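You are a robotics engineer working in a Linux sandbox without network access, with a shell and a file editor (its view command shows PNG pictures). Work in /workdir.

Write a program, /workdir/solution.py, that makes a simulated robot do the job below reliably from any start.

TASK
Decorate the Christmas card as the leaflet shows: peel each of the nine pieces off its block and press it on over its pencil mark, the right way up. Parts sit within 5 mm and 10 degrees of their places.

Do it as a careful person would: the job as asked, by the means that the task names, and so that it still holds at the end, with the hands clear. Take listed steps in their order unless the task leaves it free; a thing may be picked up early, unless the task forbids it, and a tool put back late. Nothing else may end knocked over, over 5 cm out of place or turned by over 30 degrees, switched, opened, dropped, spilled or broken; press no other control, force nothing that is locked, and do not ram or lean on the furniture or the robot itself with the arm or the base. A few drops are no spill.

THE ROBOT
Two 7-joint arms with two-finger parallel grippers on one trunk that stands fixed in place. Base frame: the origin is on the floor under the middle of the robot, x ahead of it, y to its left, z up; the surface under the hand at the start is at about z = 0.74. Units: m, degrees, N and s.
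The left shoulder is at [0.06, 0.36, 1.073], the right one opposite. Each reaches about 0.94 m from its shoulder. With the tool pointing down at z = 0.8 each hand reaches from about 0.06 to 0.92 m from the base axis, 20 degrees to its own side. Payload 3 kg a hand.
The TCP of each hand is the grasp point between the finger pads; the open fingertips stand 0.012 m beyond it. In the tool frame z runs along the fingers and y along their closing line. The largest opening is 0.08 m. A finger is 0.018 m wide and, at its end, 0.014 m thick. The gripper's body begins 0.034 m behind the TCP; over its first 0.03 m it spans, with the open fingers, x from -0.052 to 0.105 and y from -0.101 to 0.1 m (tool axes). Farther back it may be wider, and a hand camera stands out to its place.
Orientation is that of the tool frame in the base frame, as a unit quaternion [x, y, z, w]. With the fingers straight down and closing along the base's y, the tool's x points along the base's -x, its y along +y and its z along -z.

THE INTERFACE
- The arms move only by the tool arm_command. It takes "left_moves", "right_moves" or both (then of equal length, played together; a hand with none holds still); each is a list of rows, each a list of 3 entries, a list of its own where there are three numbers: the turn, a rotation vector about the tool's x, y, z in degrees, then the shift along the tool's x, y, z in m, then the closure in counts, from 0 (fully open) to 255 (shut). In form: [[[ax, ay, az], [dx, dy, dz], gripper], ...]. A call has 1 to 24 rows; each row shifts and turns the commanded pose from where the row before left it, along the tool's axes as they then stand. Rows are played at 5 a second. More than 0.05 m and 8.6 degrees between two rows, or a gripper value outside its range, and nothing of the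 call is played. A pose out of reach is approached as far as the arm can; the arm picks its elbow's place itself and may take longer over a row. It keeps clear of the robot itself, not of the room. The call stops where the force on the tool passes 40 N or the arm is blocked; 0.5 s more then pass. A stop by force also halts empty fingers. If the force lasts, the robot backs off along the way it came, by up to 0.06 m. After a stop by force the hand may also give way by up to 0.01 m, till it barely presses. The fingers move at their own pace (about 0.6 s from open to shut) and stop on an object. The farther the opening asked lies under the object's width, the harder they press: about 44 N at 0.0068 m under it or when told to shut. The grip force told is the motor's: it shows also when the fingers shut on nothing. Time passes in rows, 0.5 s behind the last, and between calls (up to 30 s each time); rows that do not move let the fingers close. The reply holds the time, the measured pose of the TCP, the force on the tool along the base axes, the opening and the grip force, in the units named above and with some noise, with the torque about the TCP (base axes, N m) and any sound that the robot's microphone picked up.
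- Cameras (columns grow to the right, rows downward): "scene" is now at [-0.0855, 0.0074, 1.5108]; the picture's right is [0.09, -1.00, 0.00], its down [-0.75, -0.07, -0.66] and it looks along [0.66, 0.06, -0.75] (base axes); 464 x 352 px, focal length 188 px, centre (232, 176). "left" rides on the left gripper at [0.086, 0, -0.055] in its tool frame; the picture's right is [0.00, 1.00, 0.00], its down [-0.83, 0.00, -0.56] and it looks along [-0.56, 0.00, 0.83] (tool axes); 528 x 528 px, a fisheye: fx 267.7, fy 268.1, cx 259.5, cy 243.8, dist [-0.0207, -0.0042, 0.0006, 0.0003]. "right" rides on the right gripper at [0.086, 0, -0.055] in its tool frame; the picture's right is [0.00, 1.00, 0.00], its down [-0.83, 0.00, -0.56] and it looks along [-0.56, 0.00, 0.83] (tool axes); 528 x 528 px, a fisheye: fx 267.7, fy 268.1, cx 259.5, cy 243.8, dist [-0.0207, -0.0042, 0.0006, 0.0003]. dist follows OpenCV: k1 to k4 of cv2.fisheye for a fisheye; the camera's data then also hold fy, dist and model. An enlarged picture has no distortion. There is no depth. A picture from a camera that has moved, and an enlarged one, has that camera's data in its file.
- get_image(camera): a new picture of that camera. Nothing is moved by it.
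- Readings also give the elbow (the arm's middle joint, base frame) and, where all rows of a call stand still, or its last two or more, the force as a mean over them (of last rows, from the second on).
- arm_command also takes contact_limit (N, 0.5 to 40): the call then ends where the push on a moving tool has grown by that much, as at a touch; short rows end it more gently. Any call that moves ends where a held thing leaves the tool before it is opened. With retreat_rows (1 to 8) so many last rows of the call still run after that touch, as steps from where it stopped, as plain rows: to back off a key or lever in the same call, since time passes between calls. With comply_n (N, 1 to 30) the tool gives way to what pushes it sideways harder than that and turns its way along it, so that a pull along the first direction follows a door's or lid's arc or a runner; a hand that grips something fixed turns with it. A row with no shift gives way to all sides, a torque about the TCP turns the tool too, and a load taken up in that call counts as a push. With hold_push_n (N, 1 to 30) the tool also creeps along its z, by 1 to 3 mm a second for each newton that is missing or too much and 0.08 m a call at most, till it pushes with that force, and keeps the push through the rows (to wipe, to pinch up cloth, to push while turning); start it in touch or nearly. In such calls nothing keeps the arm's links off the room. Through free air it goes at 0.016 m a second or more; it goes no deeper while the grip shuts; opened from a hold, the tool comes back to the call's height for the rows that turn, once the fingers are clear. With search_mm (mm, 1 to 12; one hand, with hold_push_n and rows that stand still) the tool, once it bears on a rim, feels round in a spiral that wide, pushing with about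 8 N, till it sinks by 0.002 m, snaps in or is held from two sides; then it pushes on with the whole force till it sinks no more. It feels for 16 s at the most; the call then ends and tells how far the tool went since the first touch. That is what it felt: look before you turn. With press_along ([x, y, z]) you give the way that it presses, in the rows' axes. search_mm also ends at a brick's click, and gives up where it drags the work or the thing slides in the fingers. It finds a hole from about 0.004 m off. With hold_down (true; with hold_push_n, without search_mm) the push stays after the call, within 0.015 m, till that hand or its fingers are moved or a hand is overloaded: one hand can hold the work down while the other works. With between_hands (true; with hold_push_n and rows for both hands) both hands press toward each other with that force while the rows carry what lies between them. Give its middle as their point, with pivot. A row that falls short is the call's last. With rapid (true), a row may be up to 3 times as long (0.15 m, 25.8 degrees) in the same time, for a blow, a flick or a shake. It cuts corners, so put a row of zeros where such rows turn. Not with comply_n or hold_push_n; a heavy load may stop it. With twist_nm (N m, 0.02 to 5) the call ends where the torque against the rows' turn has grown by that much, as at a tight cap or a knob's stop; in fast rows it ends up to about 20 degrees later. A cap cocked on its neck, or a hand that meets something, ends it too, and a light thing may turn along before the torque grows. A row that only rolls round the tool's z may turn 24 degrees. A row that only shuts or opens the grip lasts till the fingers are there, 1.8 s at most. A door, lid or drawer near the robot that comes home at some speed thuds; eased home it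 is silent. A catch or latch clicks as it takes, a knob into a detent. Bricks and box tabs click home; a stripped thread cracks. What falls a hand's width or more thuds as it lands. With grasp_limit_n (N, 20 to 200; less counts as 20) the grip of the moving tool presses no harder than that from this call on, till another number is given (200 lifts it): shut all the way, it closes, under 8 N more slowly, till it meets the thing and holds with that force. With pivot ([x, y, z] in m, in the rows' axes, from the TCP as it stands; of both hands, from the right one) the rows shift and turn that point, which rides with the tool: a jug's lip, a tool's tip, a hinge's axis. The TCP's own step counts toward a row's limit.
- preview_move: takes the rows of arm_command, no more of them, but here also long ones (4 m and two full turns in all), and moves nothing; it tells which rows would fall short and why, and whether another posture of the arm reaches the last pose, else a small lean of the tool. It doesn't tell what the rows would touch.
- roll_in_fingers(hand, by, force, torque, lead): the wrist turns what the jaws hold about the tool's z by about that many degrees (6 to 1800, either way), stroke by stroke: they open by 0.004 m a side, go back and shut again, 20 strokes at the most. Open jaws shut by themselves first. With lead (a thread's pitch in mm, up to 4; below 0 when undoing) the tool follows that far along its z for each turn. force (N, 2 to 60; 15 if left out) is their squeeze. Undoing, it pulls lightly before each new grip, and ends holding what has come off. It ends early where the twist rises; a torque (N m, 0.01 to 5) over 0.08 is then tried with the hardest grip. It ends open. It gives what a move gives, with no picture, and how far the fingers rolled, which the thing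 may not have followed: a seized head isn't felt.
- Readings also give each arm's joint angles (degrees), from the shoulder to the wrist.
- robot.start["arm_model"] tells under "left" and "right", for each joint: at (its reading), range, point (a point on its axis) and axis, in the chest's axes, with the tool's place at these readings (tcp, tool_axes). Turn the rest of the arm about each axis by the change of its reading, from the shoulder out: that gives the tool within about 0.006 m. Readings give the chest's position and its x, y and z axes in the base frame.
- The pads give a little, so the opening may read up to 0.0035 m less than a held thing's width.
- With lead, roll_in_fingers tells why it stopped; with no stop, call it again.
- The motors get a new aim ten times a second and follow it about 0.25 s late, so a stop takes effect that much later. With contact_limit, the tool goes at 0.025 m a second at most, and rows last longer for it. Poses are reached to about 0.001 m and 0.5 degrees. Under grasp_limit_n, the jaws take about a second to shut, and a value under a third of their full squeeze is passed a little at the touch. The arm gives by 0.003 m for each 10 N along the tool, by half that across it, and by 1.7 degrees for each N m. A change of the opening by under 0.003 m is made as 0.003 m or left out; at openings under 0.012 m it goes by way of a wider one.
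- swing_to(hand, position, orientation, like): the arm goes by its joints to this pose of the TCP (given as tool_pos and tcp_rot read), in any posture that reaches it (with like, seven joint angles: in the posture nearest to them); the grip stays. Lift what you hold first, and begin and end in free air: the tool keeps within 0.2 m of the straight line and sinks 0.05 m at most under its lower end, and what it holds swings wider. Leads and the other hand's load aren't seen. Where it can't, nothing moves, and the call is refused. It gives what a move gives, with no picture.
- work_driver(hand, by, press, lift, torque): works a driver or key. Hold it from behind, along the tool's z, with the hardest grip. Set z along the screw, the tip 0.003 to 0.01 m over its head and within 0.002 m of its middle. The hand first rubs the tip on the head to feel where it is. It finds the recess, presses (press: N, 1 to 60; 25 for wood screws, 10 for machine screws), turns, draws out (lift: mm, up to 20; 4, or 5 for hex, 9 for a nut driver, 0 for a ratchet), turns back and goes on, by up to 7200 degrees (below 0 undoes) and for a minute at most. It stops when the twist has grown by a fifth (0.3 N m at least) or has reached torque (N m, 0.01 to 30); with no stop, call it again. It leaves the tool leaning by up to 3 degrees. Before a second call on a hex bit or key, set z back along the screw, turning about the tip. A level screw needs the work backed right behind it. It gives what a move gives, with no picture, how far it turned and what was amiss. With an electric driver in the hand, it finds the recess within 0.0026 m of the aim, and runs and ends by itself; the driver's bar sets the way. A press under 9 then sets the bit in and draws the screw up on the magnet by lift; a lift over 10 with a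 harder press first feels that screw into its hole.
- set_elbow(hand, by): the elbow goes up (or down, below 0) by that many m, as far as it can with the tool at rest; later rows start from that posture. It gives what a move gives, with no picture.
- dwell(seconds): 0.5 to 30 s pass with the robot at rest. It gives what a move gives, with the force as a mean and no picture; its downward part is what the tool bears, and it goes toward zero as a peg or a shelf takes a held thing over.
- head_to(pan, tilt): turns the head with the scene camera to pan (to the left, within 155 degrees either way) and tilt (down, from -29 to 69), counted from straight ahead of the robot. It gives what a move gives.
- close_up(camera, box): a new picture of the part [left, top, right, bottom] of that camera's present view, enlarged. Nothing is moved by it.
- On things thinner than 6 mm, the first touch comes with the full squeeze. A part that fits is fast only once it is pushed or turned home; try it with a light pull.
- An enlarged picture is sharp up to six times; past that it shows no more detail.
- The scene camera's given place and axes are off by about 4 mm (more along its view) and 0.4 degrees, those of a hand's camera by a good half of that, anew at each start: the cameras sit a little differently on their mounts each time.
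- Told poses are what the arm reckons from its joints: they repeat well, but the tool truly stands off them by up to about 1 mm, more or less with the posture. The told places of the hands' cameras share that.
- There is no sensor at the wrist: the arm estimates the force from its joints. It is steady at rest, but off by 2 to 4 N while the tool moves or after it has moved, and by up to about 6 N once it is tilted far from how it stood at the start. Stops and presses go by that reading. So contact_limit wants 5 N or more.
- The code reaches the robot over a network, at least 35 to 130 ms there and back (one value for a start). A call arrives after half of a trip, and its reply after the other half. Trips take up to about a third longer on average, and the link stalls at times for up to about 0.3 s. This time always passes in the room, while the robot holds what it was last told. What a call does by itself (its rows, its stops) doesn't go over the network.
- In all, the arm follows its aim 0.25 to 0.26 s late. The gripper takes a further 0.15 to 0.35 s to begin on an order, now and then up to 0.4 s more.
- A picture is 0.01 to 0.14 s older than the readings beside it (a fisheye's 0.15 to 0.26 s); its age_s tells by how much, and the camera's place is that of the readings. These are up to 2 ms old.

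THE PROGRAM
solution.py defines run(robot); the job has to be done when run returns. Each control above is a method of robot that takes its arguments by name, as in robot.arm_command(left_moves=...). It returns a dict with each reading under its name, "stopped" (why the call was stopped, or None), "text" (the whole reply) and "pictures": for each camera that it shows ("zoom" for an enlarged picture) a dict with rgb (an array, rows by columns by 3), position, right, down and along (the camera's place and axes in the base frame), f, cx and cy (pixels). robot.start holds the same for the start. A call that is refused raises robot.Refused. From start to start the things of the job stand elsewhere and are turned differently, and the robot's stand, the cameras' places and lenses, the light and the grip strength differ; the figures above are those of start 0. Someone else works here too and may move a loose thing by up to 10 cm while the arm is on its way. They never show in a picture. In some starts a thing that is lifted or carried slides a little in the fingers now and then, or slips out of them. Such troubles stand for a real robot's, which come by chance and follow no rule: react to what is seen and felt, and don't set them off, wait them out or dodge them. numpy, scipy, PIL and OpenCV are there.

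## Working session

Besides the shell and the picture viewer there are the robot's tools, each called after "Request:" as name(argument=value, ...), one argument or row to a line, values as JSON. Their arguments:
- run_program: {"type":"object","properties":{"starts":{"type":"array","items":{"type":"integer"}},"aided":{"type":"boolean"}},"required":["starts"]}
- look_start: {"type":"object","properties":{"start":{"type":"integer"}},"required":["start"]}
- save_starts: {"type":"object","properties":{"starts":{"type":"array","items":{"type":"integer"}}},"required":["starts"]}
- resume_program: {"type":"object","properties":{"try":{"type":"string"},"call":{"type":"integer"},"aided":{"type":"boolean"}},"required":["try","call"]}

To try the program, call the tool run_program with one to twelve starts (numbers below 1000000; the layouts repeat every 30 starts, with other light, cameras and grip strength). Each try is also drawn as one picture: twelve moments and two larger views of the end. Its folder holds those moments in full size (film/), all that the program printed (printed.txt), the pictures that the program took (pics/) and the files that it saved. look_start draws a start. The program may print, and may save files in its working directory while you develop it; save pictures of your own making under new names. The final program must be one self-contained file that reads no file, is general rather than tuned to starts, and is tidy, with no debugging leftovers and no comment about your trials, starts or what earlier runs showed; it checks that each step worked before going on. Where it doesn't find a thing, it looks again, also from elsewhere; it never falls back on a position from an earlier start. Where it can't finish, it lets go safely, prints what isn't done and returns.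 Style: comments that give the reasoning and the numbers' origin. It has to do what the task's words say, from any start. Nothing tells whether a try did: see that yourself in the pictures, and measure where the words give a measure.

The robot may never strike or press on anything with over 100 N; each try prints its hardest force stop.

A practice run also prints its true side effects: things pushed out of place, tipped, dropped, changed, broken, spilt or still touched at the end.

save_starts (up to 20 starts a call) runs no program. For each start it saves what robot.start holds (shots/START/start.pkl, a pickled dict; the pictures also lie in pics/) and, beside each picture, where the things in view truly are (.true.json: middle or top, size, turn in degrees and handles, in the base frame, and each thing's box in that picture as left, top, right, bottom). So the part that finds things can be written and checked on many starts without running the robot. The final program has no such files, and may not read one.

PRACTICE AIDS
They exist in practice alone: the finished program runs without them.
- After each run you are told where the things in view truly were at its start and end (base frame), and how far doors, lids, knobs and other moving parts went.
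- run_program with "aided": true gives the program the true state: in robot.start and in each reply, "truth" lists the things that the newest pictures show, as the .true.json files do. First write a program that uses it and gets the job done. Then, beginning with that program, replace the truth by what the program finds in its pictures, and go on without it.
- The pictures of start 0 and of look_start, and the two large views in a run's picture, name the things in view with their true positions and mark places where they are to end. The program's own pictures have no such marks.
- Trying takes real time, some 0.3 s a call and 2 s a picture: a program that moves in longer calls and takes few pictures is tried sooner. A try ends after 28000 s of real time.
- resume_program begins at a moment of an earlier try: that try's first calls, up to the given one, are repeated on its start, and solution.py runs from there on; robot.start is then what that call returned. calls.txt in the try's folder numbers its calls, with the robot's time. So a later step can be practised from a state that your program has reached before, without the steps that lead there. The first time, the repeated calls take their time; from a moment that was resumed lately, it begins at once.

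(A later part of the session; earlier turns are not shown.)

```bash
cd /workdir && ls -la && cat src/a_head.py
```

```text
total 188
drwxr-xr-x  8 agent agent  4096 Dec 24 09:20 .
drwxr-xr-x 22 root  root   4096 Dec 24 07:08 ..
-rw-r--r--  1 agent agent  1423 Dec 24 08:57 body.py
-rw-r--r--  1 agent agent  3075 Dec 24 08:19 body_aided1.py
-rw-r--r--  1 agent agent  1752 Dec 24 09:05 clr.py
-rw-r--r--  1 agent agent  8044 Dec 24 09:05 collect.py
-rw-r--r--  1 agent agent  3064 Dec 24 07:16 common.py
-rw-r--r--  1 agent agent   661 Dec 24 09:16 dat.py
-rw-r--r--  1 agent agent  1308 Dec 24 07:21 exp.py
-rw-r--r--  1 agent agent   814 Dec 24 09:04 lf.py
-rw-r--r--  1 agent agent 63119 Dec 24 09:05 outlines.pkl
drwxr-xr-x  2 agent agent  4096 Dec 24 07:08 pics
drwxr-xr-x 33 agent agent  4096 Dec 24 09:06 runs
drwxr-xr-x 35 agent agent  4096 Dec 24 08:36 shots
-rw-r--r--  1 agent agent  8044 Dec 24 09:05 solution.py
drwxr-xr-x  2 agent agent  4096 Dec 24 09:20 src
drwxr-xr-x  3 agent agent  4096 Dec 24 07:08 start0
-rw-r--r--  1 agent agent   601 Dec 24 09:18 t1.py
-rw-r--r--  1 agent agent  1631 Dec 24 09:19 t2.py
-rw-r--r--  1 agent agent   804 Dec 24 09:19 t3.py
-rw-r--r--  1 agent agent  1963 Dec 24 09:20 t4.py
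-rw-r--r--  1 agent agent   516 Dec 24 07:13 tab.py
drwxr-xr-x  2 agent agent  4096 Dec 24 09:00 v
-rw-r--r--  1 agent agent 25014 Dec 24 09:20 vis.py
"""Decorates the Christmas card: peels nine pieces off their blocks and presses them on their pencil marks.

1. Find the card, touch it once with each hand for its height, and fit each hand camera's mount to
   three views of the card's border.
2. Read the pencil marks off the card. Find the pieces on the board by the marks' outlines and keep a
   top view of each, by which it is known again later: on its block, in the fingers or where it fell.
3. In the leaflet's order: look, grip by the edges, peel, hover over the mark, measure piece and card in
   one picture, set down, press on with the fingertips, and look whether it sits right.
4. Check the whole card and redo what is off.

A pose is (x, y, z, yaw): metres in the base frame and degrees. Yaw 0 is the right way up as the robot
sees it, so a thing's own x runs up the card and its own y to the left.
"""
from dataclasses import dataclass

import cv2
import numpy as np
from scipy import ndimage, optimize
from scipy.spatial.transform import Rotation

MM = 1e-3

# The kit, measured in top views and by touch.
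CARD_HALF = np.array([84.5, 59.0]) * MM     # the cream field inside the red border
PLINTH_HALF = np.array([118, 95]) * MM      # the dark plinth that the card lies on
CARD_Z = 0.761                              # first guess: the table's 0.74, a board, the plinth, the card
BLOCK_TOP = -2 * MM                         # the blocks' tops and the plinth, from the card's face
BOARD_TOP = -11 * MM                        # the teal board, from the card's face
MARK_INSET = 2.1 * MM                       # from the inside of a pencil line to the piece's edge
OUTLINE_CELL = 0.25 * MM                    # a third of a pencil line's width
PATTERN_CELL = 0.5 * MM                     # a hand camera's pixel at 0.13 m

# The hand, from the robot's description.
TIP = 12 * MM                               # fingertips beyond the TCP
FINGER = np.array([18, 14.7]) * MM          # a fingertip's width, and its thickness with the pad
CAMERA = np.array([86, 0, -55]) * MM        # hand camera in the tool frame
CAMERA_TO_TOOL = np.array([[0, -0.83, -0.56], [1, 0, 0], [0, -0.56, 0.83]])
DOWN = np.diag([-1.0, 1.0, -1.0])           # fingers down, closing along y: hand yaw 0
WIDE = 80 * MM


@dataclass(frozen=True)
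class Kind:
    """One sort of piece. Sizes are in mm, up the card and across it."""
    name: str
    size: tuple
    height: float
    grip_yaw: float         # 0 closes the fingers across the card, 90 along it: where the neighbours leave room
    grip_up: float = 0      # grip point, mm up from the middle
    tip_rise: float = 0.5   # fingertips, mm over the underside: low for a full hold, yet off the card
    paint: str = ""         # plain pieces are told by this colour, printed ones by their print
    mark: tuple = None      # size of the mark's outline, if it is not the piece's
    bias: tuple = (0, 0)    # mm to the left and degrees off the mark, to make room for a finger


# The twig is held on two of its lobes. The gap between it and the small cone is 16.8 mm, and a finger
# that lets go needs 16.7 mm, so both give way a little, well inside the 5 mm and 10 degrees allowed.
TWIG = Kind("fir twig", (97, 29), 3.5, 0, grip_up=-5, bias=(1.0, 2.0))
GARLAND = Kind("holly garland", (24, 96), 3.5, 90)
LARGE_CONE = Kind("large pine cone", (54, 40), 3.5, 90)
SMALL_CONE = Kind("small pine cone", (35, 27), 3.5, 0, bias=(-1.5, 0))
STRIP = Kind("greeting strip", (16, 62), 3.5, 0)
# The bow is held high by its loops, so that the finger passes over the end of the strip.
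BOW = Kind("ribbon bow", (28, 40), 10, 0, grip_up=3, tip_rise=5, paint="red", mark=(16, 30))
# A jewel is a dome: the fingers ride up on it unless they meet its very rim.
RED_JEWEL = Kind("red jewel", (12, 12), 6, 90, tip_rise=0, paint="red")
GOLD_JEWEL = Kind("gold jewel", (12, 12), 6, 90, tip_rise=0, paint="gold")
# The leaflet's order; its jewels run red, gold, red from the top of the card. The large cone goes on
# before the small one because a finger needs the small one's place.
LEAFLET = (TWIG, GARLAND, LARGE_CONE, SMALL_CONE, STRIP, BOW, RED_JEWEL, GOLD_JEWEL, RED_JEWEL)
# The bow's mark is only its glue pad. This is the left half of its outline from above, in mm.
BOW_HALF = ((11.5, 0), (10, 4), (14, 20), (1, 20), (3, 5), (-8.5, 15.5), (-14, 8), (1, 0))


# ---------------------------------------------------------------- plane geometry

def turn(yaw):
    c, s = np.cos(np.radians(yaw)), np.sin(np.radians(yaw))
    return np.array([[c, -s, 0], [s, c, 0], [0, 0, 1]])


def wrap(angle, period=360):
    return (angle + period / 2) % period - period / 2


def to_base(pose, local):
    """Base-frame places of points given as (x, y) in the frame of a pose."""
    return np.asarray(local) @ turn(pose[3])[:, :2].T + pose[:3]


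def to_local(pose, points):
    return (np.asarray(points)[..., :2] - pose[:2]) @ turn(pose[3])[:2, :2]


def compose(pose, inner):
    """The base-frame pose of `inner`, which is given in the frame of `pose`."""
    return np.append(to_base(pose, inner[:2]) + [0, 0, inner[2]], pose[3] + inner[3])


def relative(pose, other):
    """The pose `other` in the frame of `pose`."""
    return np.array([*to_local(pose, other), other[2] - pose[2], wrap(other[3] - pose[3])])


def at_height(pose, z):
    return np.array([pose[0], pose[1], z, pose[3]])


def distance(a, b):
    return float(np.hypot(*(np.asarray(a)[:2] - np.asarray(b)[:2])))


def grid(half, cell):
    """(x, y) of the cells of a centred map; its rows run along x, its columns along y."""
    nx, ny = np.ceil(np.broadcast_to(half, 2) / cell).astype(int)
    return np.stack(np.meshgrid(np.arange(-nx, nx + 1), np.arange(-ny, ny + 1), indexing="ij"), -1) * cell


def sample(values, cell, local):
    """A centred map's values at the given (x, y); zero outside it."""
    index = np.moveaxis(np.asarray(local) / cell + (np.array(values.shape) - 1) / 2, -1, 0)
    return ndimage.map_coordinates(values.astype(np.float32), index, order=1)


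def grown(mask, cell, by):
    """The mask grown by a distance, or shrunk by a negative one."""
    if by < 0:
        return ndimage.distance_transform_edt(mask) * cell > -by
    return ndimage.distance_transform_edt(~mask) * cell <= by


def regions(mask, cell, smallest, largest):
    """The mask's connected regions within these areas, their holes filled."""
    labels, _ = ndimage.label(mask)
    for number, box in enumerate(ndimage.find_objects(labels), 1):
        part = ndimage.binary_fill_holes(labels[box] == number)
        if smallest < part.sum() * cell ** 2 < largest:
            region = np.zeros_like(mask)
            region[box] = part
            yield region
```

```bash
cd /workdir && cat src/b_vision.py src/c_piece.py
```

```text
# ---------------------------------------------------------------- pictures

class Picture:
    """A picture with its camera; `mount` corrects the told camera pose and `white` the colour cast."""

    def __init__(self, data, opening=None, mount=np.zeros(6), white=np.ones(3)):
        self.data, self.opening = data, opening
        self.rgb = np.asarray(data["rgb"], np.float32) / np.float32(white)
        self.origin, self.axes = self.mounted(mount)

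    def mounted(self, mount):
        axes = np.column_stack([self.data[key] for key in ("right", "down", "along")])
        return self.data["position"] + axes @ mount[:3], axes @ Rotation.from_rotvec(mount[3:]).as_matrix()

    def colours(self, points):
        """Colours at an (n, m) array of base-frame points, and which of them the camera can see."""
        rays = (points - self.origin) @ self.axes
        radius = np.hypot(rays[..., 0], rays[..., 1]) + 1e-12
        angle = np.arctan2(radius, rays[..., 2])
        seen = angle < np.radians(59)               # the fisheye's image circle ends at 62 degrees
        angle = np.minimum(angle, 1.2)
        if self.data.get("model") == "fisheye":
            spread = angle * (1 + sum(k * angle ** (2 * i + 2) for i, k in enumerate(self.data["dist"])))
        else:
            spread = np.tan(angle)
        u = self.data["cx"] + self.data["f"] * spread * rays[..., 0] / radius
        v = self.data["cy"] + self.data.get("fy", self.data["f"]) * spread * rays[..., 1] / radius
        seen &= (u > 1) & (v > 1) & (u < self.rgb.shape[1] - 2) & (v < self.rgb.shape[0] - 2)
        if self.opening is not None:
            # Where each ray crosses the fingers' front face tells whether a finger or the palm hides it.
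            tool = rays @ CAMERA_TO_TOOL.T
            crossing = CAMERA + tool * ((CAMERA[0] - FINGER[0] / 2) / np.maximum(-tool[..., :1], 1e-6))
            aside, depth = np.abs(crossing[..., 1]) - self.opening / 2, crossing[..., 2]
            finger = (depth < TIP + 3 * MM) & (aside > -MM) & (aside < 18 * MM + 0.8 * np.maximum(-depth, 0))
            seen &= ~((tool[..., 0] < 0) & (finger | (depth < -20 * MM)))
        rgb = cv2.remap(self.rgb, u.astype(np.float32), v.astype(np.float32), cv2.INTER_LINEAR)
        return rgb, seen

    def top_view(self, pose, half, cell):
        """The level plane through the pose as a centred map in the pose's frame."""
        return self.colours(to_base(pose, grid(half, cell)))


def log_ratio(rgb, a, b):
    """Log ratio of two channels: shade does not change it. The offset calms the grain in the dark."""
    return np.log((rgb[..., a] + 6) / (rgb[..., b] + 6))


def ramp(values, low, high):
    return np.clip((values - low) / (high - low), 0, 1)


def painted(rgb, paint):
    """0 to 1 for how red or gold a colour is. With the card as white, log(r/g) is about 1 on red paint
    and under 0.4 on the wood, and log(g/b) over 1 on gold and under 0.5 on the wood and the blocks."""
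    redness = log_ratio(rgb, 0, 1)
    if paint == "red":
        return ramp(redness, 0.35, 0.75)
    return ramp(log_ratio(rgb, 1, 2), 0.45, 0.85) * ramp(redness, -0.05, 0.1)


def print_detail(rgb, seen, cell):
    """The 1 to 5 mm detail of the log brightness, which the hand's soft shadows leave alone."""
    def blur(size):
        return (cv2.GaussianBlur(brightness * weight, (0, 0), size / cell)
                / (cv2.GaussianBlur(weight, (0, 0), size / cell) + 1e-6))
    brightness, weight = np.log(rgb.mean(-1) + 8), seen.astype(np.float32)
    return (blur(0.6 * MM) - blur(2.5 * MM)) * weight


def search(values, pattern, weight, pattern_cell, cell, yaws, allowed=None):
    """Best place of a pattern in a centred map by normalised correlation: its pose there, and its score."""
    values = values.astype(np.float32)
    reach = np.linalg.norm(grid(np.array(weight.shape) // 2, 1)[weight > 0], axis=-1).max() * pattern_cell
    cells, best = grid(reach, cell), (None, -1.0)
    places = grid(np.array(values.shape) // 2, 1) * cell
    for yaw in yaws:
        local = cells @ turn(yaw)[:2, :2]
        mask, turned = sample(weight, pattern_cell, local), sample(pattern, pattern_cell, local)
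        turned = turned - np.average(turned, weights=mask)
        product, total, squares = (cv2.filter2D(image, -1, kernel.astype(np.float32), borderType=cv2.BORDER_CONSTANT)
                                   for image, kernel in ((values, turned * mask), (values, mask), (values ** 2, mask)))
        energy = np.sum(mask * turned ** 2)
        # The floor keeps the grain of a blank surface from scoring like the real thing.
        score = product / np.sqrt(np.maximum(squares - total ** 2 / mask.sum(), 0.1 * energy) * energy)
        if allowed is not None:
            score = np.where(allowed, score, -1)
        index = np.unravel_index(np.argmax(score), score.shape)
        if score[index] > best[1]:
            best = np.array([*places[index], 0, yaw]), float(score[index])
    return best


# ---------------------------------------------------------------- the card

def spot_card(picture, around, half):
    """Rough pose and score of the most card-like thing near a pose: a bright field on a dark plinth."""
    cell = 3 * MM
    rgb, seen = picture.top_view(around, half, cell)
    if not seen.any():
        return around, 0.0
    brightness = np.log(rgb[..., 1] + 8)
    brightness = (brightness - np.median(brightness[seen])) * seen
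    field = np.all(np.abs(grid(PLINTH_HALF, cell)) < CARD_HALF, axis=-1).astype(float)
    pose, score = search(brightness, field, np.ones_like(field), cell, cell, np.arange(-88, 90, 4.0))
    return compose(around, pose), score


def border_points(picture, card, reach):
    """Where the cream field meets the red border, looked for within `reach` of where the pose puts it.

    Gives the points, the outward normals of their sides in the card's frame, and the normals of all the
    places where a point should have been found.
    """
    step = 0.25 * MM
    offsets = np.arange(-reach - 3 * MM, reach + 3 * MM, step)
    normals = np.repeat([[1, 0], [-1, 0], [0, 1], [0, -1]], 30, axis=0)
    along = np.tile(np.linspace(-0.9, 0.9, 30), 4)[:, None]
    feet = (normals + along * normals[:, ::-1]) * CARD_HALF
    rgb, seen = picture.colours(to_base(card, feet[:, None] + offsets[:, None] * normals[:, None]))
    fall = -ndimage.gaussian_filter1d(rgb[..., 1], 0.6 * MM / step, axis=1, order=1)
    redness = ndimage.uniform_filter1d(log_ratio(rgb, 0, 1), 6, axis=1)
    lag = int(2 * MM / step)    # the middle of the 4.5 mm border
    clear = ndimage.minimum_filter1d(seen, 2 * lag + 1, axis=1) & (np.abs(offsets) < reach)
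    fall *= clear & (np.roll(redness, -lag, axis=1) - np.roll(redness, lag, axis=1) > 0.25)
    peak = np.argmax(fall, axis=1)
    expected, found = clear[:, len(offsets) // 2], fall.max(axis=1) > 0
    points = to_base(card, feet + offsets[peak][:, None] * normals)
    return points[found], normals[found], normals[expected]


def border_misses(card, points, normals):
    return np.sum(to_local(card, points) * normals - CARD_HALF * np.abs(normals), axis=1)


def fit_card(picture, guess, free_height=False):
    """The card's pose from its border, starting within 10 mm of the truth; None if it is not there."""
    card = np.array(guess, float)
    free = [0, 1, 2, 3] if free_height else [0, 1, 3]
    for reach in (12 * MM, 6 * MM, 3 * MM):
        points, normals, expected = border_points(picture, card, reach)
        if len(points) < 15:
            return None
        rays = points - picture.origin

        def misses(values):
            card[free] = values
            on_plane = picture.origin + rays * ((card[2] - picture.origin[2]) / rays[:, 2:])
            return border_misses(card, on_plane, normals)
        fit = optimize.least_squares(misses, card[free], x_scale=np.array([MM, MM, MM, 1])[free],
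                                     loss="soft_l1", f_scale=0.3 * MM)
        good = np.abs(misses(fit.x)) < 1.5 * MM
    # Both directions have to be pinned by a fair share of the border that is in view.
    pinned = np.abs(normals[good]).sum(axis=0)
    return card if np.all(pinned >= np.maximum(5, 0.4 * np.abs(expected).sum(axis=0))) else None


def fit_mount(views, card_z):
    """The camera's error on its mount from (picture, rough card pose) pairs taken at several hand yaws.

    Gives the error (shift and turn in the camera's axes), the card's pose and the rms miss of the fit.
    """
    sightings = []
    for picture, card in views:
        points, normals, _ = border_points(picture, card, 2 * MM)
        sightings.append((picture, (points - picture.origin) @ picture.axes, normals))
    spread = np.array([2.5 * MM] * 3 + [np.radians(0.25)] * 3)     # as the robot's description gives it

    def misses(values):
        card, result = np.insert(values[6:], 2, card_z), []
        for picture, rays, normals in sightings:
            origin, axes = picture.mounted(values[:6])
            rays = rays @ axes.T
            result.append(border_misses(card, origin + rays * ((card_z - origin[2]) / rays[:, 2:]), normals))
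        return np.concatenate(result + [values[:6] / spread * MM])
    start = np.concatenate([np.zeros(6), np.delete(views[0][1], 2)])
    fit = optimize.least_squares(misses, start, x_scale=[*spread, MM, MM, 1], loss="soft_l1", f_scale=0.5 * MM)
    return fit.x[:6], np.insert(fit.x[6:], 2, card_z), float(np.sqrt(np.mean(fit.fun ** 2)))


def read_marks(pictures, card):
    """For each step of the leaflet: its mark's middle on the card and the outline of its piece as a
    centred map of OUTLINE_CELL. None unless all nine are found."""
    cell = OUTLINE_CELL
    lines, weights = 0, 1e-9
    for picture in pictures:
        rgb, seen = picture.top_view(card, CARD_HALF, cell)
        # The card's green print hardly shows in the green channel. Near views count for more.
        line = cv2.morphologyEx(np.log(rgb[..., 1] + 8), cv2.MORPH_BLACKHAT, np.ones((15, 15)))
        weight = seen / np.linalg.norm(to_base(card, grid(CARD_HALF, cell)) - picture.origin, axis=-1) ** 6
        lines, weights = lines + line * weight, weights + weight
    lines = lines / weights
    for share in (0.4, 0.3, 0.5, 0.2):      # of a pencil line's depth; the lines cover about 4 % of the card
        outlines = []
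        for inside in regions(lines < share * np.percentile(lines, 98), cell, 30 * MM ** 2, 3000 * MM ** 2):
            outline = grown(inside, cell, MARK_INSET)
            cells = grid(CARD_HALF, cell)[outline]
            middle, size = (cells.max(axis=0) + cells.min(axis=0)) / 2, np.ptp(cells, axis=0)
            outlines.append((middle, size, sample(outline, cell, grid(size / 2 + 5 * MM, cell) + middle) > 0.5))
        outlines.sort(key=lambda found: -found[0][0])
        marks = []
        for kind in LEAFLET:
            fits = [np.abs(size / MM - (kind.mark or kind.size)).max() < 4 for _, size, _ in outlines]
            if any(fits):
                middle, _, outline = outlines.pop(fits.index(True))
                marks.append((middle, outline))
        if len(marks) == len(LEAFLET):
            return marks
    return None


# ---------------------------------------------------------------- the pieces

def off_teal(rgb, seen):
    """0 on the teal board and 1 on anything warmer: every piece has a pale rim or is red or gold."""
    warmth = cv2.GaussianBlur(log_ratio(rgb, 0, 2), (0, 0), 0.8)
    teal = seen & (log_ratio(rgb, 0, 1) < -0.15) & (warmth < -0.15)
    if teal.sum() < 100:
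        return np.ones(seen.shape)
    return np.where(seen, ramp(warmth / np.median(warmth[teal]), 0.7, 0.2), 1)


def loose_pieces(picture, around, half):
    """(kind, rough pose) of every piece that stands free on the teal board near a pose."""
    cell, found = MM, []
    rgb, seen = picture.top_view(around + [0, 0, 3 * MM, 0], half, cell)
    for region in regions(off_teal(rgb, seen) > 0.5, cell, 50 * MM ** 2, 3000 * MM ** 2):
        cells = grid(half, cell)[region] / MM
        middle, sides, _ = cv2.minAreaRect(cells.astype(np.float32))
        paint = next((paint for paint in ("red", "gold") if painted(rgb[region], paint).mean() > 0.45), "")
        for kind in dict.fromkeys(LEAFLET):
            # A block's side may show beside its piece and add a few mm. The strip is mostly red too.
            if np.abs(np.sort(sides) - np.sort(kind.size) - 1).max() < 6 and (kind.paint == paint or kind is STRIP):
                found.append((kind, compose(around, [middle[0] * MM, middle[1] * MM, 0, 0])))
    return found


class Piece:
    """One step of the leaflet: what the piece looks like, where it is and where it belongs.

    A piece's pose is that of the middle of its underside. `mark` and `place` are in the card's frame,
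    so that they follow when the board is moved.
    """

    def __init__(self, kind, middle, outline):
        self.kind, self.mark, self.place = kind, np.array([*middle, 0, 0]), None
        self.on_block, self.pressed = True, False
        if kind is BOW:
            corners = np.vstack([BOW_HALF, np.array(BOW_HALF[::-1]) * [1, -1]]) * MM / OUTLINE_CELL
            outline = np.zeros(grid(25 * MM, OUTLINE_CELL).shape[:2], np.uint8)
            cv2.fillPoly(outline, [np.round(corners[:, ::-1] + len(outline) // 2).astype(np.int32)], 1)
        self.outline = outline > 0
        cells = grid(np.array(outline.shape) // 2, 1) * OUTLINE_CELL
        self.rim = cells[self.outline & ~ndimage.binary_erosion(self.outline)]
        self.round = kind.size[0] == kind.size[1]
        # A print lies on the top face; the silhouette of a raised piece is that of its middle height.
        self.face = kind.height * MM * (0.5 if kind.paint else 1)
        # Until a print is learnt, the pattern is the silhouette with a margin round it.
        self.cells = grid(np.array(kind.size) / 2 * MM + 4 * MM, PATTERN_CELL)
        self.silhouette = sample(self.outline, OUTLINE_CELL, self.cells) > 0.5
        self.pattern = cv2.GaussianBlur(self.silhouette.astype(np.float32), (0, 0), 0.7 * MM / PATTERN_CELL)
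        self.weight = grown(self.silhouette, PATTERN_CELL, 3 * MM)
        self.look = self.paint_look if kind.paint else self.board_look

    def paint_look(self, rgb, seen, cell):
        """The piece's paint, with the white glint on a jewel closed."""
        paint = cv2.GaussianBlur(painted(rgb, self.kind.paint).astype(np.float32), (0, 0), 0.5 * MM / cell)
        return np.maximum(paint, ndimage.binary_fill_holes(paint > 0.5) & (paint <= 0.6)) * seen

    @staticmethod
    def board_look(rgb, seen, cell):
        """Everything that is not board, with the dark green inside a pale rim closed."""
        values = off_teal(rgb, seen)
        return np.maximum(values, grown(ndimage.binary_fill_holes(values > 0.5), cell, -1.2 * MM))

    def learn(self, picture, pose):
        """Keeps the print as seen at this pose, clear of the edge, where the background would mix in."""
        rgb, seen = picture.colours(to_base(pose + [0, 0, self.face, 0], self.cells))
        self.pattern, self.look = print_detail(rgb, seen, PATTERN_CELL), print_detail
        self.weight = grown(self.silhouette, PATTERN_CELL, -1.5 * MM) & seen

    def find(self, picture, around, reach, swing, avoid=()):
        """The piece's pose within `reach` and `swing` degrees of a pose, and the score of the match.

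        `avoid` lists (piece, pose) of other pieces, on which this one is not looked for.
        """
        cell, radius = MM, np.linalg.norm(self.rim, axis=1).max()
        half, around = reach + radius + 6 * MM, np.asarray(around, float)
        places = grid(half, cell)
        allowed = np.linalg.norm(places, axis=-1) <= reach
        for other, pose in avoid:
            allowed &= sample(other.outline, OUTLINE_CELL, to_local(pose, to_base(around, places))) < 0.5
        # Steps of yaw that move the piece's ends by 2.5 mm, about the grain of a print.
        steps = 0 if self.round else int(np.ceil(np.radians(swing) * radius / (2.5 * MM)))
        values = self.look(*picture.top_view(around + [0, 0, self.face, 0], half, cell), cell)
        pose, _ = search(values, self.pattern, self.weight, PATTERN_CELL, cell,
                         np.linspace(-swing, swing, 2 * steps + 1) if steps else [0], allowed)
        if pose is None:
            return around, 0.0
        return self.refine(picture, compose(around, pose))

    def refine(self, picture, pose):
        """Fits the pose closely. A print's perspective also gives its height and lets it be tilted."""
        plane = pose + [0, 0, self.face, 0]
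        rgb, seen = picture.top_view(plane, self.cells[-1, -1] + 10 * MM, PATTERN_CELL)
        values = self.look(rgb, seen, PATTERN_CELL)
        used = self.weight & (sample(seen, PATTERN_CELL, self.cells) > 0.5)
        if used.sum() < 0.4 * self.weight.sum():
            return pose, 0.0
        points = np.column_stack([self.cells[used], np.zeros(used.sum())])
        eye = np.append(to_local(plane, picture.origin), picture.origin[2] - plane[2])

        def normalised(v):
            return (v - v.mean()) / (np.linalg.norm(v - v.mean()) + 1e-9)
        wanted = normalised(self.pattern[used])
        free = [0, 1] if self.round else [0, 1, 2, 3, 4, 5] if self.look is print_detail else [0, 1, 5]
        change = np.zeros(6)    # shift in mm and turn in degrees

        def misses(trial):
            change[free] = trial
            rays = Rotation.from_rotvec(change[3:], degrees=True).apply(points) + change[:3] * MM - eye
            on_plane = (eye - rays * (eye[2] / rays[:, 2:]))[:, :2]
            # A weak pull toward level and the expected height settles what the picture leaves open.
            return np.append(normalised(sample(values, PATTERN_CELL, on_plane)) - wanted,
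                             change[2:5] * [0.02, 0.005, 0.005])

        def slopes(trial):
            here = misses(trial)
            return np.column_stack([(misses(trial + nudge) - here) / 0.05 for nudge in 0.05 * np.eye(len(free))])
        fit = optimize.least_squares(misses, np.zeros(len(free)), slopes, xtol=1e-3, ftol=1e-3, max_nfev=20)
        score = 1 - np.sum(misses(fit.x)[:-3] ** 2) / 2
        return compose(pose, np.append(change[:3] * MM, change[5])), float(score)
```

```bash
cd /workdir && cat collect.py && cat dat.py t2.py t4.py
```

```text
import numpy as np, cv2, pickle, time
from scipy.spatial.transform import Rotation
DOWN = np.array([[-1., 0, 0], [0, 1, 0], [0, 0, -1]])
def Rz(a): return Rotation.from_euler('z', a, degrees=True).as_matrix()
class Path:
    def __init__(s, hand):
        s.pos, s.rot, s.grip, s.rows = hand.pos, hand.rot, hand.grip, []
    def to(s, pos, yaw=None, step=0.045, opening=None):
        pos = np.array(pos, float); rot = s.rot if yaw is None else Rz(yaw) @ DOWN
        if opening is not None: s.grip = int(np.clip(round(255 * (1 - opening / 0.08)), 0, 255))
        turn = Rotation.from_matrix(s.rot.T @ rot).as_rotvec(degrees=True)
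        n = int(max(1, np.ceil(np.linalg.norm(pos - s.pos) / step - 1e-6), np.ceil(np.linalg.norm(turn) / 8.5)))
        for _ in range(n):
            s.rows.append([(turn / n).tolist(), (s.rot.T @ (pos - s.pos) / n).tolist(), s.grip])
            s.rot = s.rot @ Rotation.from_rotvec(turn / n, degrees=True).as_matrix()
        s.pos, s.rot = pos, rot
        return s
    def z(s, z, step=0.045, **k): return s.to([*s.pos[:2], z], step=step, **k)
    def wait(s, n, opening=None):
        for _ in range(n): s.to(s.pos, opening=opening)
        return s
class Hand:
    def __init__(s, robot, name):
        s.name = name; s.grip = 0; s.out = 1 if name == 'left' else -1
        s.pos = np.array(robot.start[name + '_tool_pos']); s.rot = Rotation.from_quat(robot.start[name + '_tcp_rot']).as_matrix()
PCS=[('fir twig','left',(30,40),0,26.5,(-5,0),1.3,3.5),
('holly garland','right',(-68,0),90,24,(0,0),1.3,3.5),
('large pine cone','left',(8,-4),-90,54,(0,0),1.3,3.5),
('small pine cone','left',(61,-2),-40,31,(0,0),1.3,3.5),
('greeting strip','right',(-37,-24),0,62,(0,0),1.3,3.5),
('wired ribbon bow','left',(-38,36),0,40,(3,0),5.3,10),
('red jewel','right',(62,-42),90,12,(0,0),1.0,6),
('gold jewel','right',(30,-45),90,12,(0,0),1.0,6),
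('red jewel','right',(-4,-43),90,12,(0,0),1.0,6)]
def run(robot):
    H={n:Hand(robot,n) for n in ('left','right')}
    S=dict(last=robot.start); T={}; LOG=[]
    def upd(tr):
        for n in set(t['name'] for t in tr):
            new=[t for t in tr if t['name']==n]
            if n in T and n in('card blank','leaflet','teal project board') and np.linalg.norm(np.array(T[n][0]['centre'])-new[0]['centre'])>0.004: print('!!! MOVED',n,T[n][0]['centre'],new[0]['centre'],new[0]['yaw'],'t',S['last']['clock'])
            if n=='red jewel' and n in T and len(new)==1:
                new=new+[max(T[n],key=lambda t:np.linalg.norm(np.array(t['centre'])-new[0]['centre']))] if len(T[n])>1 else new
            T[n]=new
    def play(paths,tag=None,**kw):
        n=max(len(p.rows) for p in paths.values())
        for h,p in paths.items(): p.wait(n-len(p.rows))
        for i in range(0,n,24):
            r=S['last']=robot.arm_command(**{h.name+'_moves':p.rows[i:i+24] for h,p in paths.items()},**kw)
            if r['stopped']: break
        upd(r.get('truth',[]))
        for h,p in paths.items():
            h.pos,h.rot,h.grip=p.pos,p.rot,p.grip
            m=np.array(r[h.name+'_tool_pos'])
            if r['stopped']:
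                h.pos=m if np.linalg.norm(m[:2]-p.pos[:2])>0.002 else np.array([*p.pos[:2],m[2]])
                R=Rotation.from_quat(r[h.name+'_tcp_rot']).as_matrix()
                if Rotation.from_matrix(R.T@p.rot).magnitude()>0.015: h.rot=R
            if tag or r['stopped']: print(f"{tag or '':8s} t={r['clock']:.1f}",h.name,m,'err',np.round((m-p.pos)*1e3,1),'F',r[h.name+'_force'],'w',r[h.name+'_grip_width'],r[h.name+'_finger_force'],(r['stopped'] or '')[:200 if tag not in('card','board') else 0],[l for l in r['text'].split('\n') if not l.startswith(('clock','left','right','chest','head','stopped'))])
        return r
    def look(h,tag):
        r=robot.get_image(camera=h.name); upd(r['truth']); p=dict(r['pictures'][h.name]); p['rgb']=cv2.imencode('.png',p['rgb'])[1]
        LOG.append(dict(tag=tag,hand=h.name,pic=p,truth=r['truth'],last={k:v for k,v in S['last'].items() if k not in('pictures','truth')}))
    upd(robot.start['truth'])
    card=lambda:np.array(T['card blank'][0]['centre'])
    def park(h,yaw=0): return Path(h).z(max(h.pos[2],0.82)).to([card()[0]-0.08,card()[1]+h.out*0.33,0.93],yaw)
    def cam_at(p,h,yaw,ahead=0): return np.array([p[0],p[1],0.761+h-0.055])+Rz(yaw)@[0.086-ahead,0,0]
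    def other(h): return H['left' if h.name=='right' else 'right']
    def cur(n,c=None):
        if c is not None: return min(T[n],key=lambda t:np.linalg.norm(np.array(t['centre'][:2])-c[:2]))
        return max(T[n],key=lambda t:np.linalg.norm(np.array(t['centre'][:2])-card()[:2]))
    ZC={}
    try:
      play({h:park(h) for h in H.values()})
      for h in (H['right'],H['left']):
        o=-h.out*90
        play({h:Path(h).to(cam_at(card(),0.17,0,0.05),0,opening=0.08),other(h):park(other(h),0)},'cal0'); look(h,'cal0')
        play({h:Path(h).to(card()+[0,0,0.06],o/2)},'cal1'); look(h,'cal1')
        play({h:Path(h).z(0.780,opening=0.03,step=0.02)})
        r=play({h:Path(h).z(0.765,step=0.002)},'card',contact_limit=6); ZC[h]=r[h.name+'_tool_pos'][2]
        play({h:Path(h).z(0.80).to(cam_at(card(),0.17,o,0.05),o,opening=0.08)},'cal2'); look(h,'cal2')
        play({h:Path(h).to(cam_at(card()+[0,h.out*0.18,0],0.25,o),o)}); look(h,'side')
        ts=[t for n in dict.fromkeys(p[0] for p in PCS if p[1]==h.name) for t in T[n]]
        for t in ts:
            play({h:Path(h).to(cam_at(t['centre'],0.13,o),o)}); look(h,'learn '+t['name'])
        for d in ((0.06,0.265),(-0.13,0.125)):
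            P=card()+[d[0],h.out*d[1]*(1 if d[0]>0 else 1),0]
            if d[0]>0: P=card()+[0.09,h.out*0.215-(0 if h.out>0 else -0.0),0]+[0.008,0,0]
            play({h:Path(h).to([P[0],P[1],0.81],0,opening=0.012).z(0.769,step=0.02)})
            r=play({h:Path(h).z(0.755,step=0.002)},'board',contact_limit=6); print('   board-card',round((r[h.name+'_tool_pos'][2]-ZC[h])*1e3,1))
            play({h:Path(h).z(0.82)})
      for k,(n,hn,m,dy,w,off,tip,high) in enumerate(PCS):
        h=H[hn]; zc=ZC[h]; zg=zc-0.002+tip/1000
        nxt=next((p[3] for p in PCS[k:] if p[1]!=hn),0)
        for it in range(3):
            t=cur(n); yaw=t['yaw']+90
            P=np.array(t['centre'])+Rz(yaw)@[off[0]/1e3,off[1]/1e3,0]
            paths={h:Path(h).to([P[0],P[1],zc+0.04],yaw+dy,opening=w/1e3+0.014).z(zc+0.018)}
            if k==0 or PCS[k-1][1]!=hn: paths[other(h)]=park(other(h),nxt)
            play(paths,'above'); look(h,f'{k} above')
            if np.allclose(cur(n)['centre'],t['centre'],atol=0.0025): break
            print('!!! piece moved',t,cur(n)); play({h:Path(h).z(zc+0.05)})
        print('==',n,t['centre'],t['yaw'])
        play({h:Path(h).z(zg,step=0.007).wait(1,opening=0)},'grip',grasp_limit_n=20)
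        Q=card()+[(m[0]+off[0])/1e3,(m[1]+off[1])/1e3,0]
        zp=zc+tip/1e3
        r=play({h:Path(h).z(zg+0.004,step=0.002).z(zg+0.02,step=0.008).to([Q[0],Q[1],zg+0.02],dy,step=0.035).z(zp+0.008,step=0.01)},'hover'); look(h,f'{k} hover')
        t=cur(n,h.pos); print('   ',t['centre'],t['yaw'],t['tilt'],t['foot_top_z'])
        wid=r[hn+'_grip_width']
        if r['stopped'] or wid<0.005 or np.linalg.norm(np.array(t['centre'][:2])-h.pos[:2])>0.015:
            print('!!! LOST'); play({h:Path(h).z(zc+0.09,opening=0.08)}); look(h,f'{k} lost'); print(T[n]); continue
        Q=card()+[(m[0]+off[0])/1e3,(m[1]+off[1])/1e3,0]
        play({h:Path(h).to([Q[0],Q[1],h.pos[2]]).z(zp-0.005,step=0.0045).wait(2)},'press')
        top=zc+high/1e3
        play({h:Path(h).z(zp+0.0003).wait(1,opening=wid+0.004).z(top+0.004,step=0.004).wait(1,opening=0).z(top-0.005,step=0.0045).wait(2)},'top')
        play({h:Path(h).z(top+0.004).z(zc+0.065,opening=0.08)},'after'); look(h,f'{k} after')
        t=cur(n,h.pos); print('    RESULT',n,np.round((np.array(t['centre'])-card())*1000-[m[0],m[1],0]),t['yaw'],t['tilt'],t['foot_top_z'],card())
      play({h:Path(h).to(cam_at(card(),0.17,90,0.05),90)}); look(h,'final')
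      play({h:park(h,90)},'end')
    finally:
      pickle.dump(LOG,open('log.pkl','wb'))
import pickle,numpy as np,cv2
def load(run):
    L=pickle.load(open(f'runs/{run}/log.pkl','rb'))
    for e in L: e['pic']['rgb']=cv2.imdecode(e['pic']['rgb'],1)
    return L
def sheet(ims,n,name='v/a.png',size=None):
    ims=[i if i.ndim==3 else np.dstack([i]*3) for i in ims]
    if size: ims=[cv2.resize(i,(size,size),interpolation=cv2.INTER_AREA) for i in ims]
    H=max(i.shape[0] for i in ims);W=max(i.shape[1] for i in ims)
    ims=[np.pad(i,((0,H-i.shape[0]),(0,W-i.shape[1]),(0,0))) for i in ims]
    while len(ims)%n: ims.append(ims[0]*0)
    cv2.imwrite(name,np.vstack([np.hstack(ims[i:i+n]) for i in range(0,len(ims),n)])[...,::-1].astype(np.uint8))
from vis import *; from dat import *; import json,time,pickle
np.set_printoptions(precision=2,suppress=True,linewidth=200)
def tr(e,n): return [t for t in e['truth'] if t['name']==n]
def calib(L,hand,verbose=True):
    E=[e for e in L if e['hand']==hand and e['tag'].startswith('cal')]
    c=np.array([*tr(E[0],'card blank')[0]['centre'][:2],0.761,0])
    views=[]
    for e in E:
        p=Picture(e['pic'],0.08); f=fit_card(p,c+[0.004,-0.003,0,2],True); views.append((p,f))
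    m,card,rms=fit_mount(views,0.761)
    p=Picture(E[0]['pic'],0.08,m); rgb,seen=p.top_view(card,CARD_HALF,MM); w=np.median(rgb[seen],axis=0); w=w/w.mean()
    if verbose: print(hand,'mount',m[:3]*1e3,np.degrees(m[3:]),'card err',(card-c)*[1e3,1e3,1e3,1],'rms',round(rms*1e3,2),'white',w, [((f-c)*[1e3,1e3,1e3,1]).round(1) for _,f in views])
    return m,w,card,[Picture(e['pic'],0.08,m,w) for e in E]
if __name__=='__main__':
  for s in (1,2,6,7):
    L=load(f'024_start{s}'); C={}
    for hand in ('right','left'):
        C[hand]=calib(L,hand); t0=time.process_time()
        M=read_marks(C[hand][3],C[hand][2]); print('   marks',M and [(m[0]*1e3).round(1).tolist() for m in M],round(time.process_time()-t0,2))
    for e in L:
        if not tr(e,'card blank') or e['tag'].startswith(('cal','learn')): continue
        c=np.array([*tr(e,'card blank')[0]['centre'][:2],0.761,0])
        p=Picture(e['pic'],e['last'][e['hand']+'_grip_width'],*C[e['hand']][:2]); t0=time.process_time()
        f=fit_card(p,c+[0.004,-0.003,0,1]); print(e['tag'],None if f is None else ((f-c)*[1e3,1e3,1e3,1])[[0,1,3]].round(1),end='; ')
    print(time.process_time()-t0)
from t2 import *; import sys
NAMES={'ribbon bow':'wired ribbon bow'}
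def true(e,kind,near=None):
    ts=tr(e,NAMES.get(kind.name,kind.name))
    if not ts: return None
    t=ts[0] if near is None else min(ts,key=lambda t:distance(t['centre'],near))
    return np.array([*t['centre'][:2],t['centre'][2]-t['size'][2]/2,t['yaw']+90])
def err(p,t): return (relative(t,p)*[1e3,1e3,1e3,1]).round(1)
ims=[]
for s in (1,2,6,7):
    L=load(f'024_start{s}'); C={h:calib(L,h,False) for h in ('left','right')}
    pic=lambda e:Picture(e['pic'],e['last'][e['hand']+'_grip_width'],*C[e['hand']][:2])
    M=read_marks(C['left'][3],C['left'][2]); P=[Piece(k,*m) for k,m in zip(LEAFLET,M)]
    print('START',s)
    for e in L:
        if e['tag']=='side':
            c=C[e['hand']][2]; p=pic(e)
            f=loose_pieces(p,c+[0,0,BLOCK_TOP,0],(0.17,0.3)); print([(k.name,err(q,true(e,k,q))[:2].round().tolist()) for k,q in f])
            ims.append(255*off_teal(*p.top_view(c,(0.17,0.3),MM))[::-1,::-1])
        if e['tag'].startswith('learn'):
            pc=[q for q in P if NAMES.get(q.kind.name,q.kind.name)==e['tag'][6:]][0]
            p=pic(e); t=true(e,pc.kind,p.origin); g=np.array([t[0]+0.003,t[1]-0.002,0.759,0]); t0=time.process_time()
            q,sc=pc.find(p,g,0.012,90); dt=time.process_time()-t0
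            q2,sc2=pc.find(p,q+[0,0,0,180],0.004,15)
            print('  ',e['tag'],err(q,t),round(sc,3),'flipped',round(sc2,3),round(dt,2))
            if not pc.kind.paint: pc.learn(p,q)
    for e in L:
        if e['tag'][0].isdigit():
            pc=P[int(e['tag'][0])]; p=pic(e); tool=np.array(e['last'][e['hand']+'_tool_pos']); t=true(e,pc.kind,tool)
            if t is None: continue
            g=t+[0.003,-0.002,0,5]; t0=time.process_time()
            q,sc=pc.find(p,g,0.015,20); print('  ',e['tag'].ljust(8),pc.kind.name.ljust(16),err(q,t),round(sc,2),round(time.process_time()-t0,2),end='\n' if e['tag'][2:] in('after','lost') else '')
sheet(ims,2)
```

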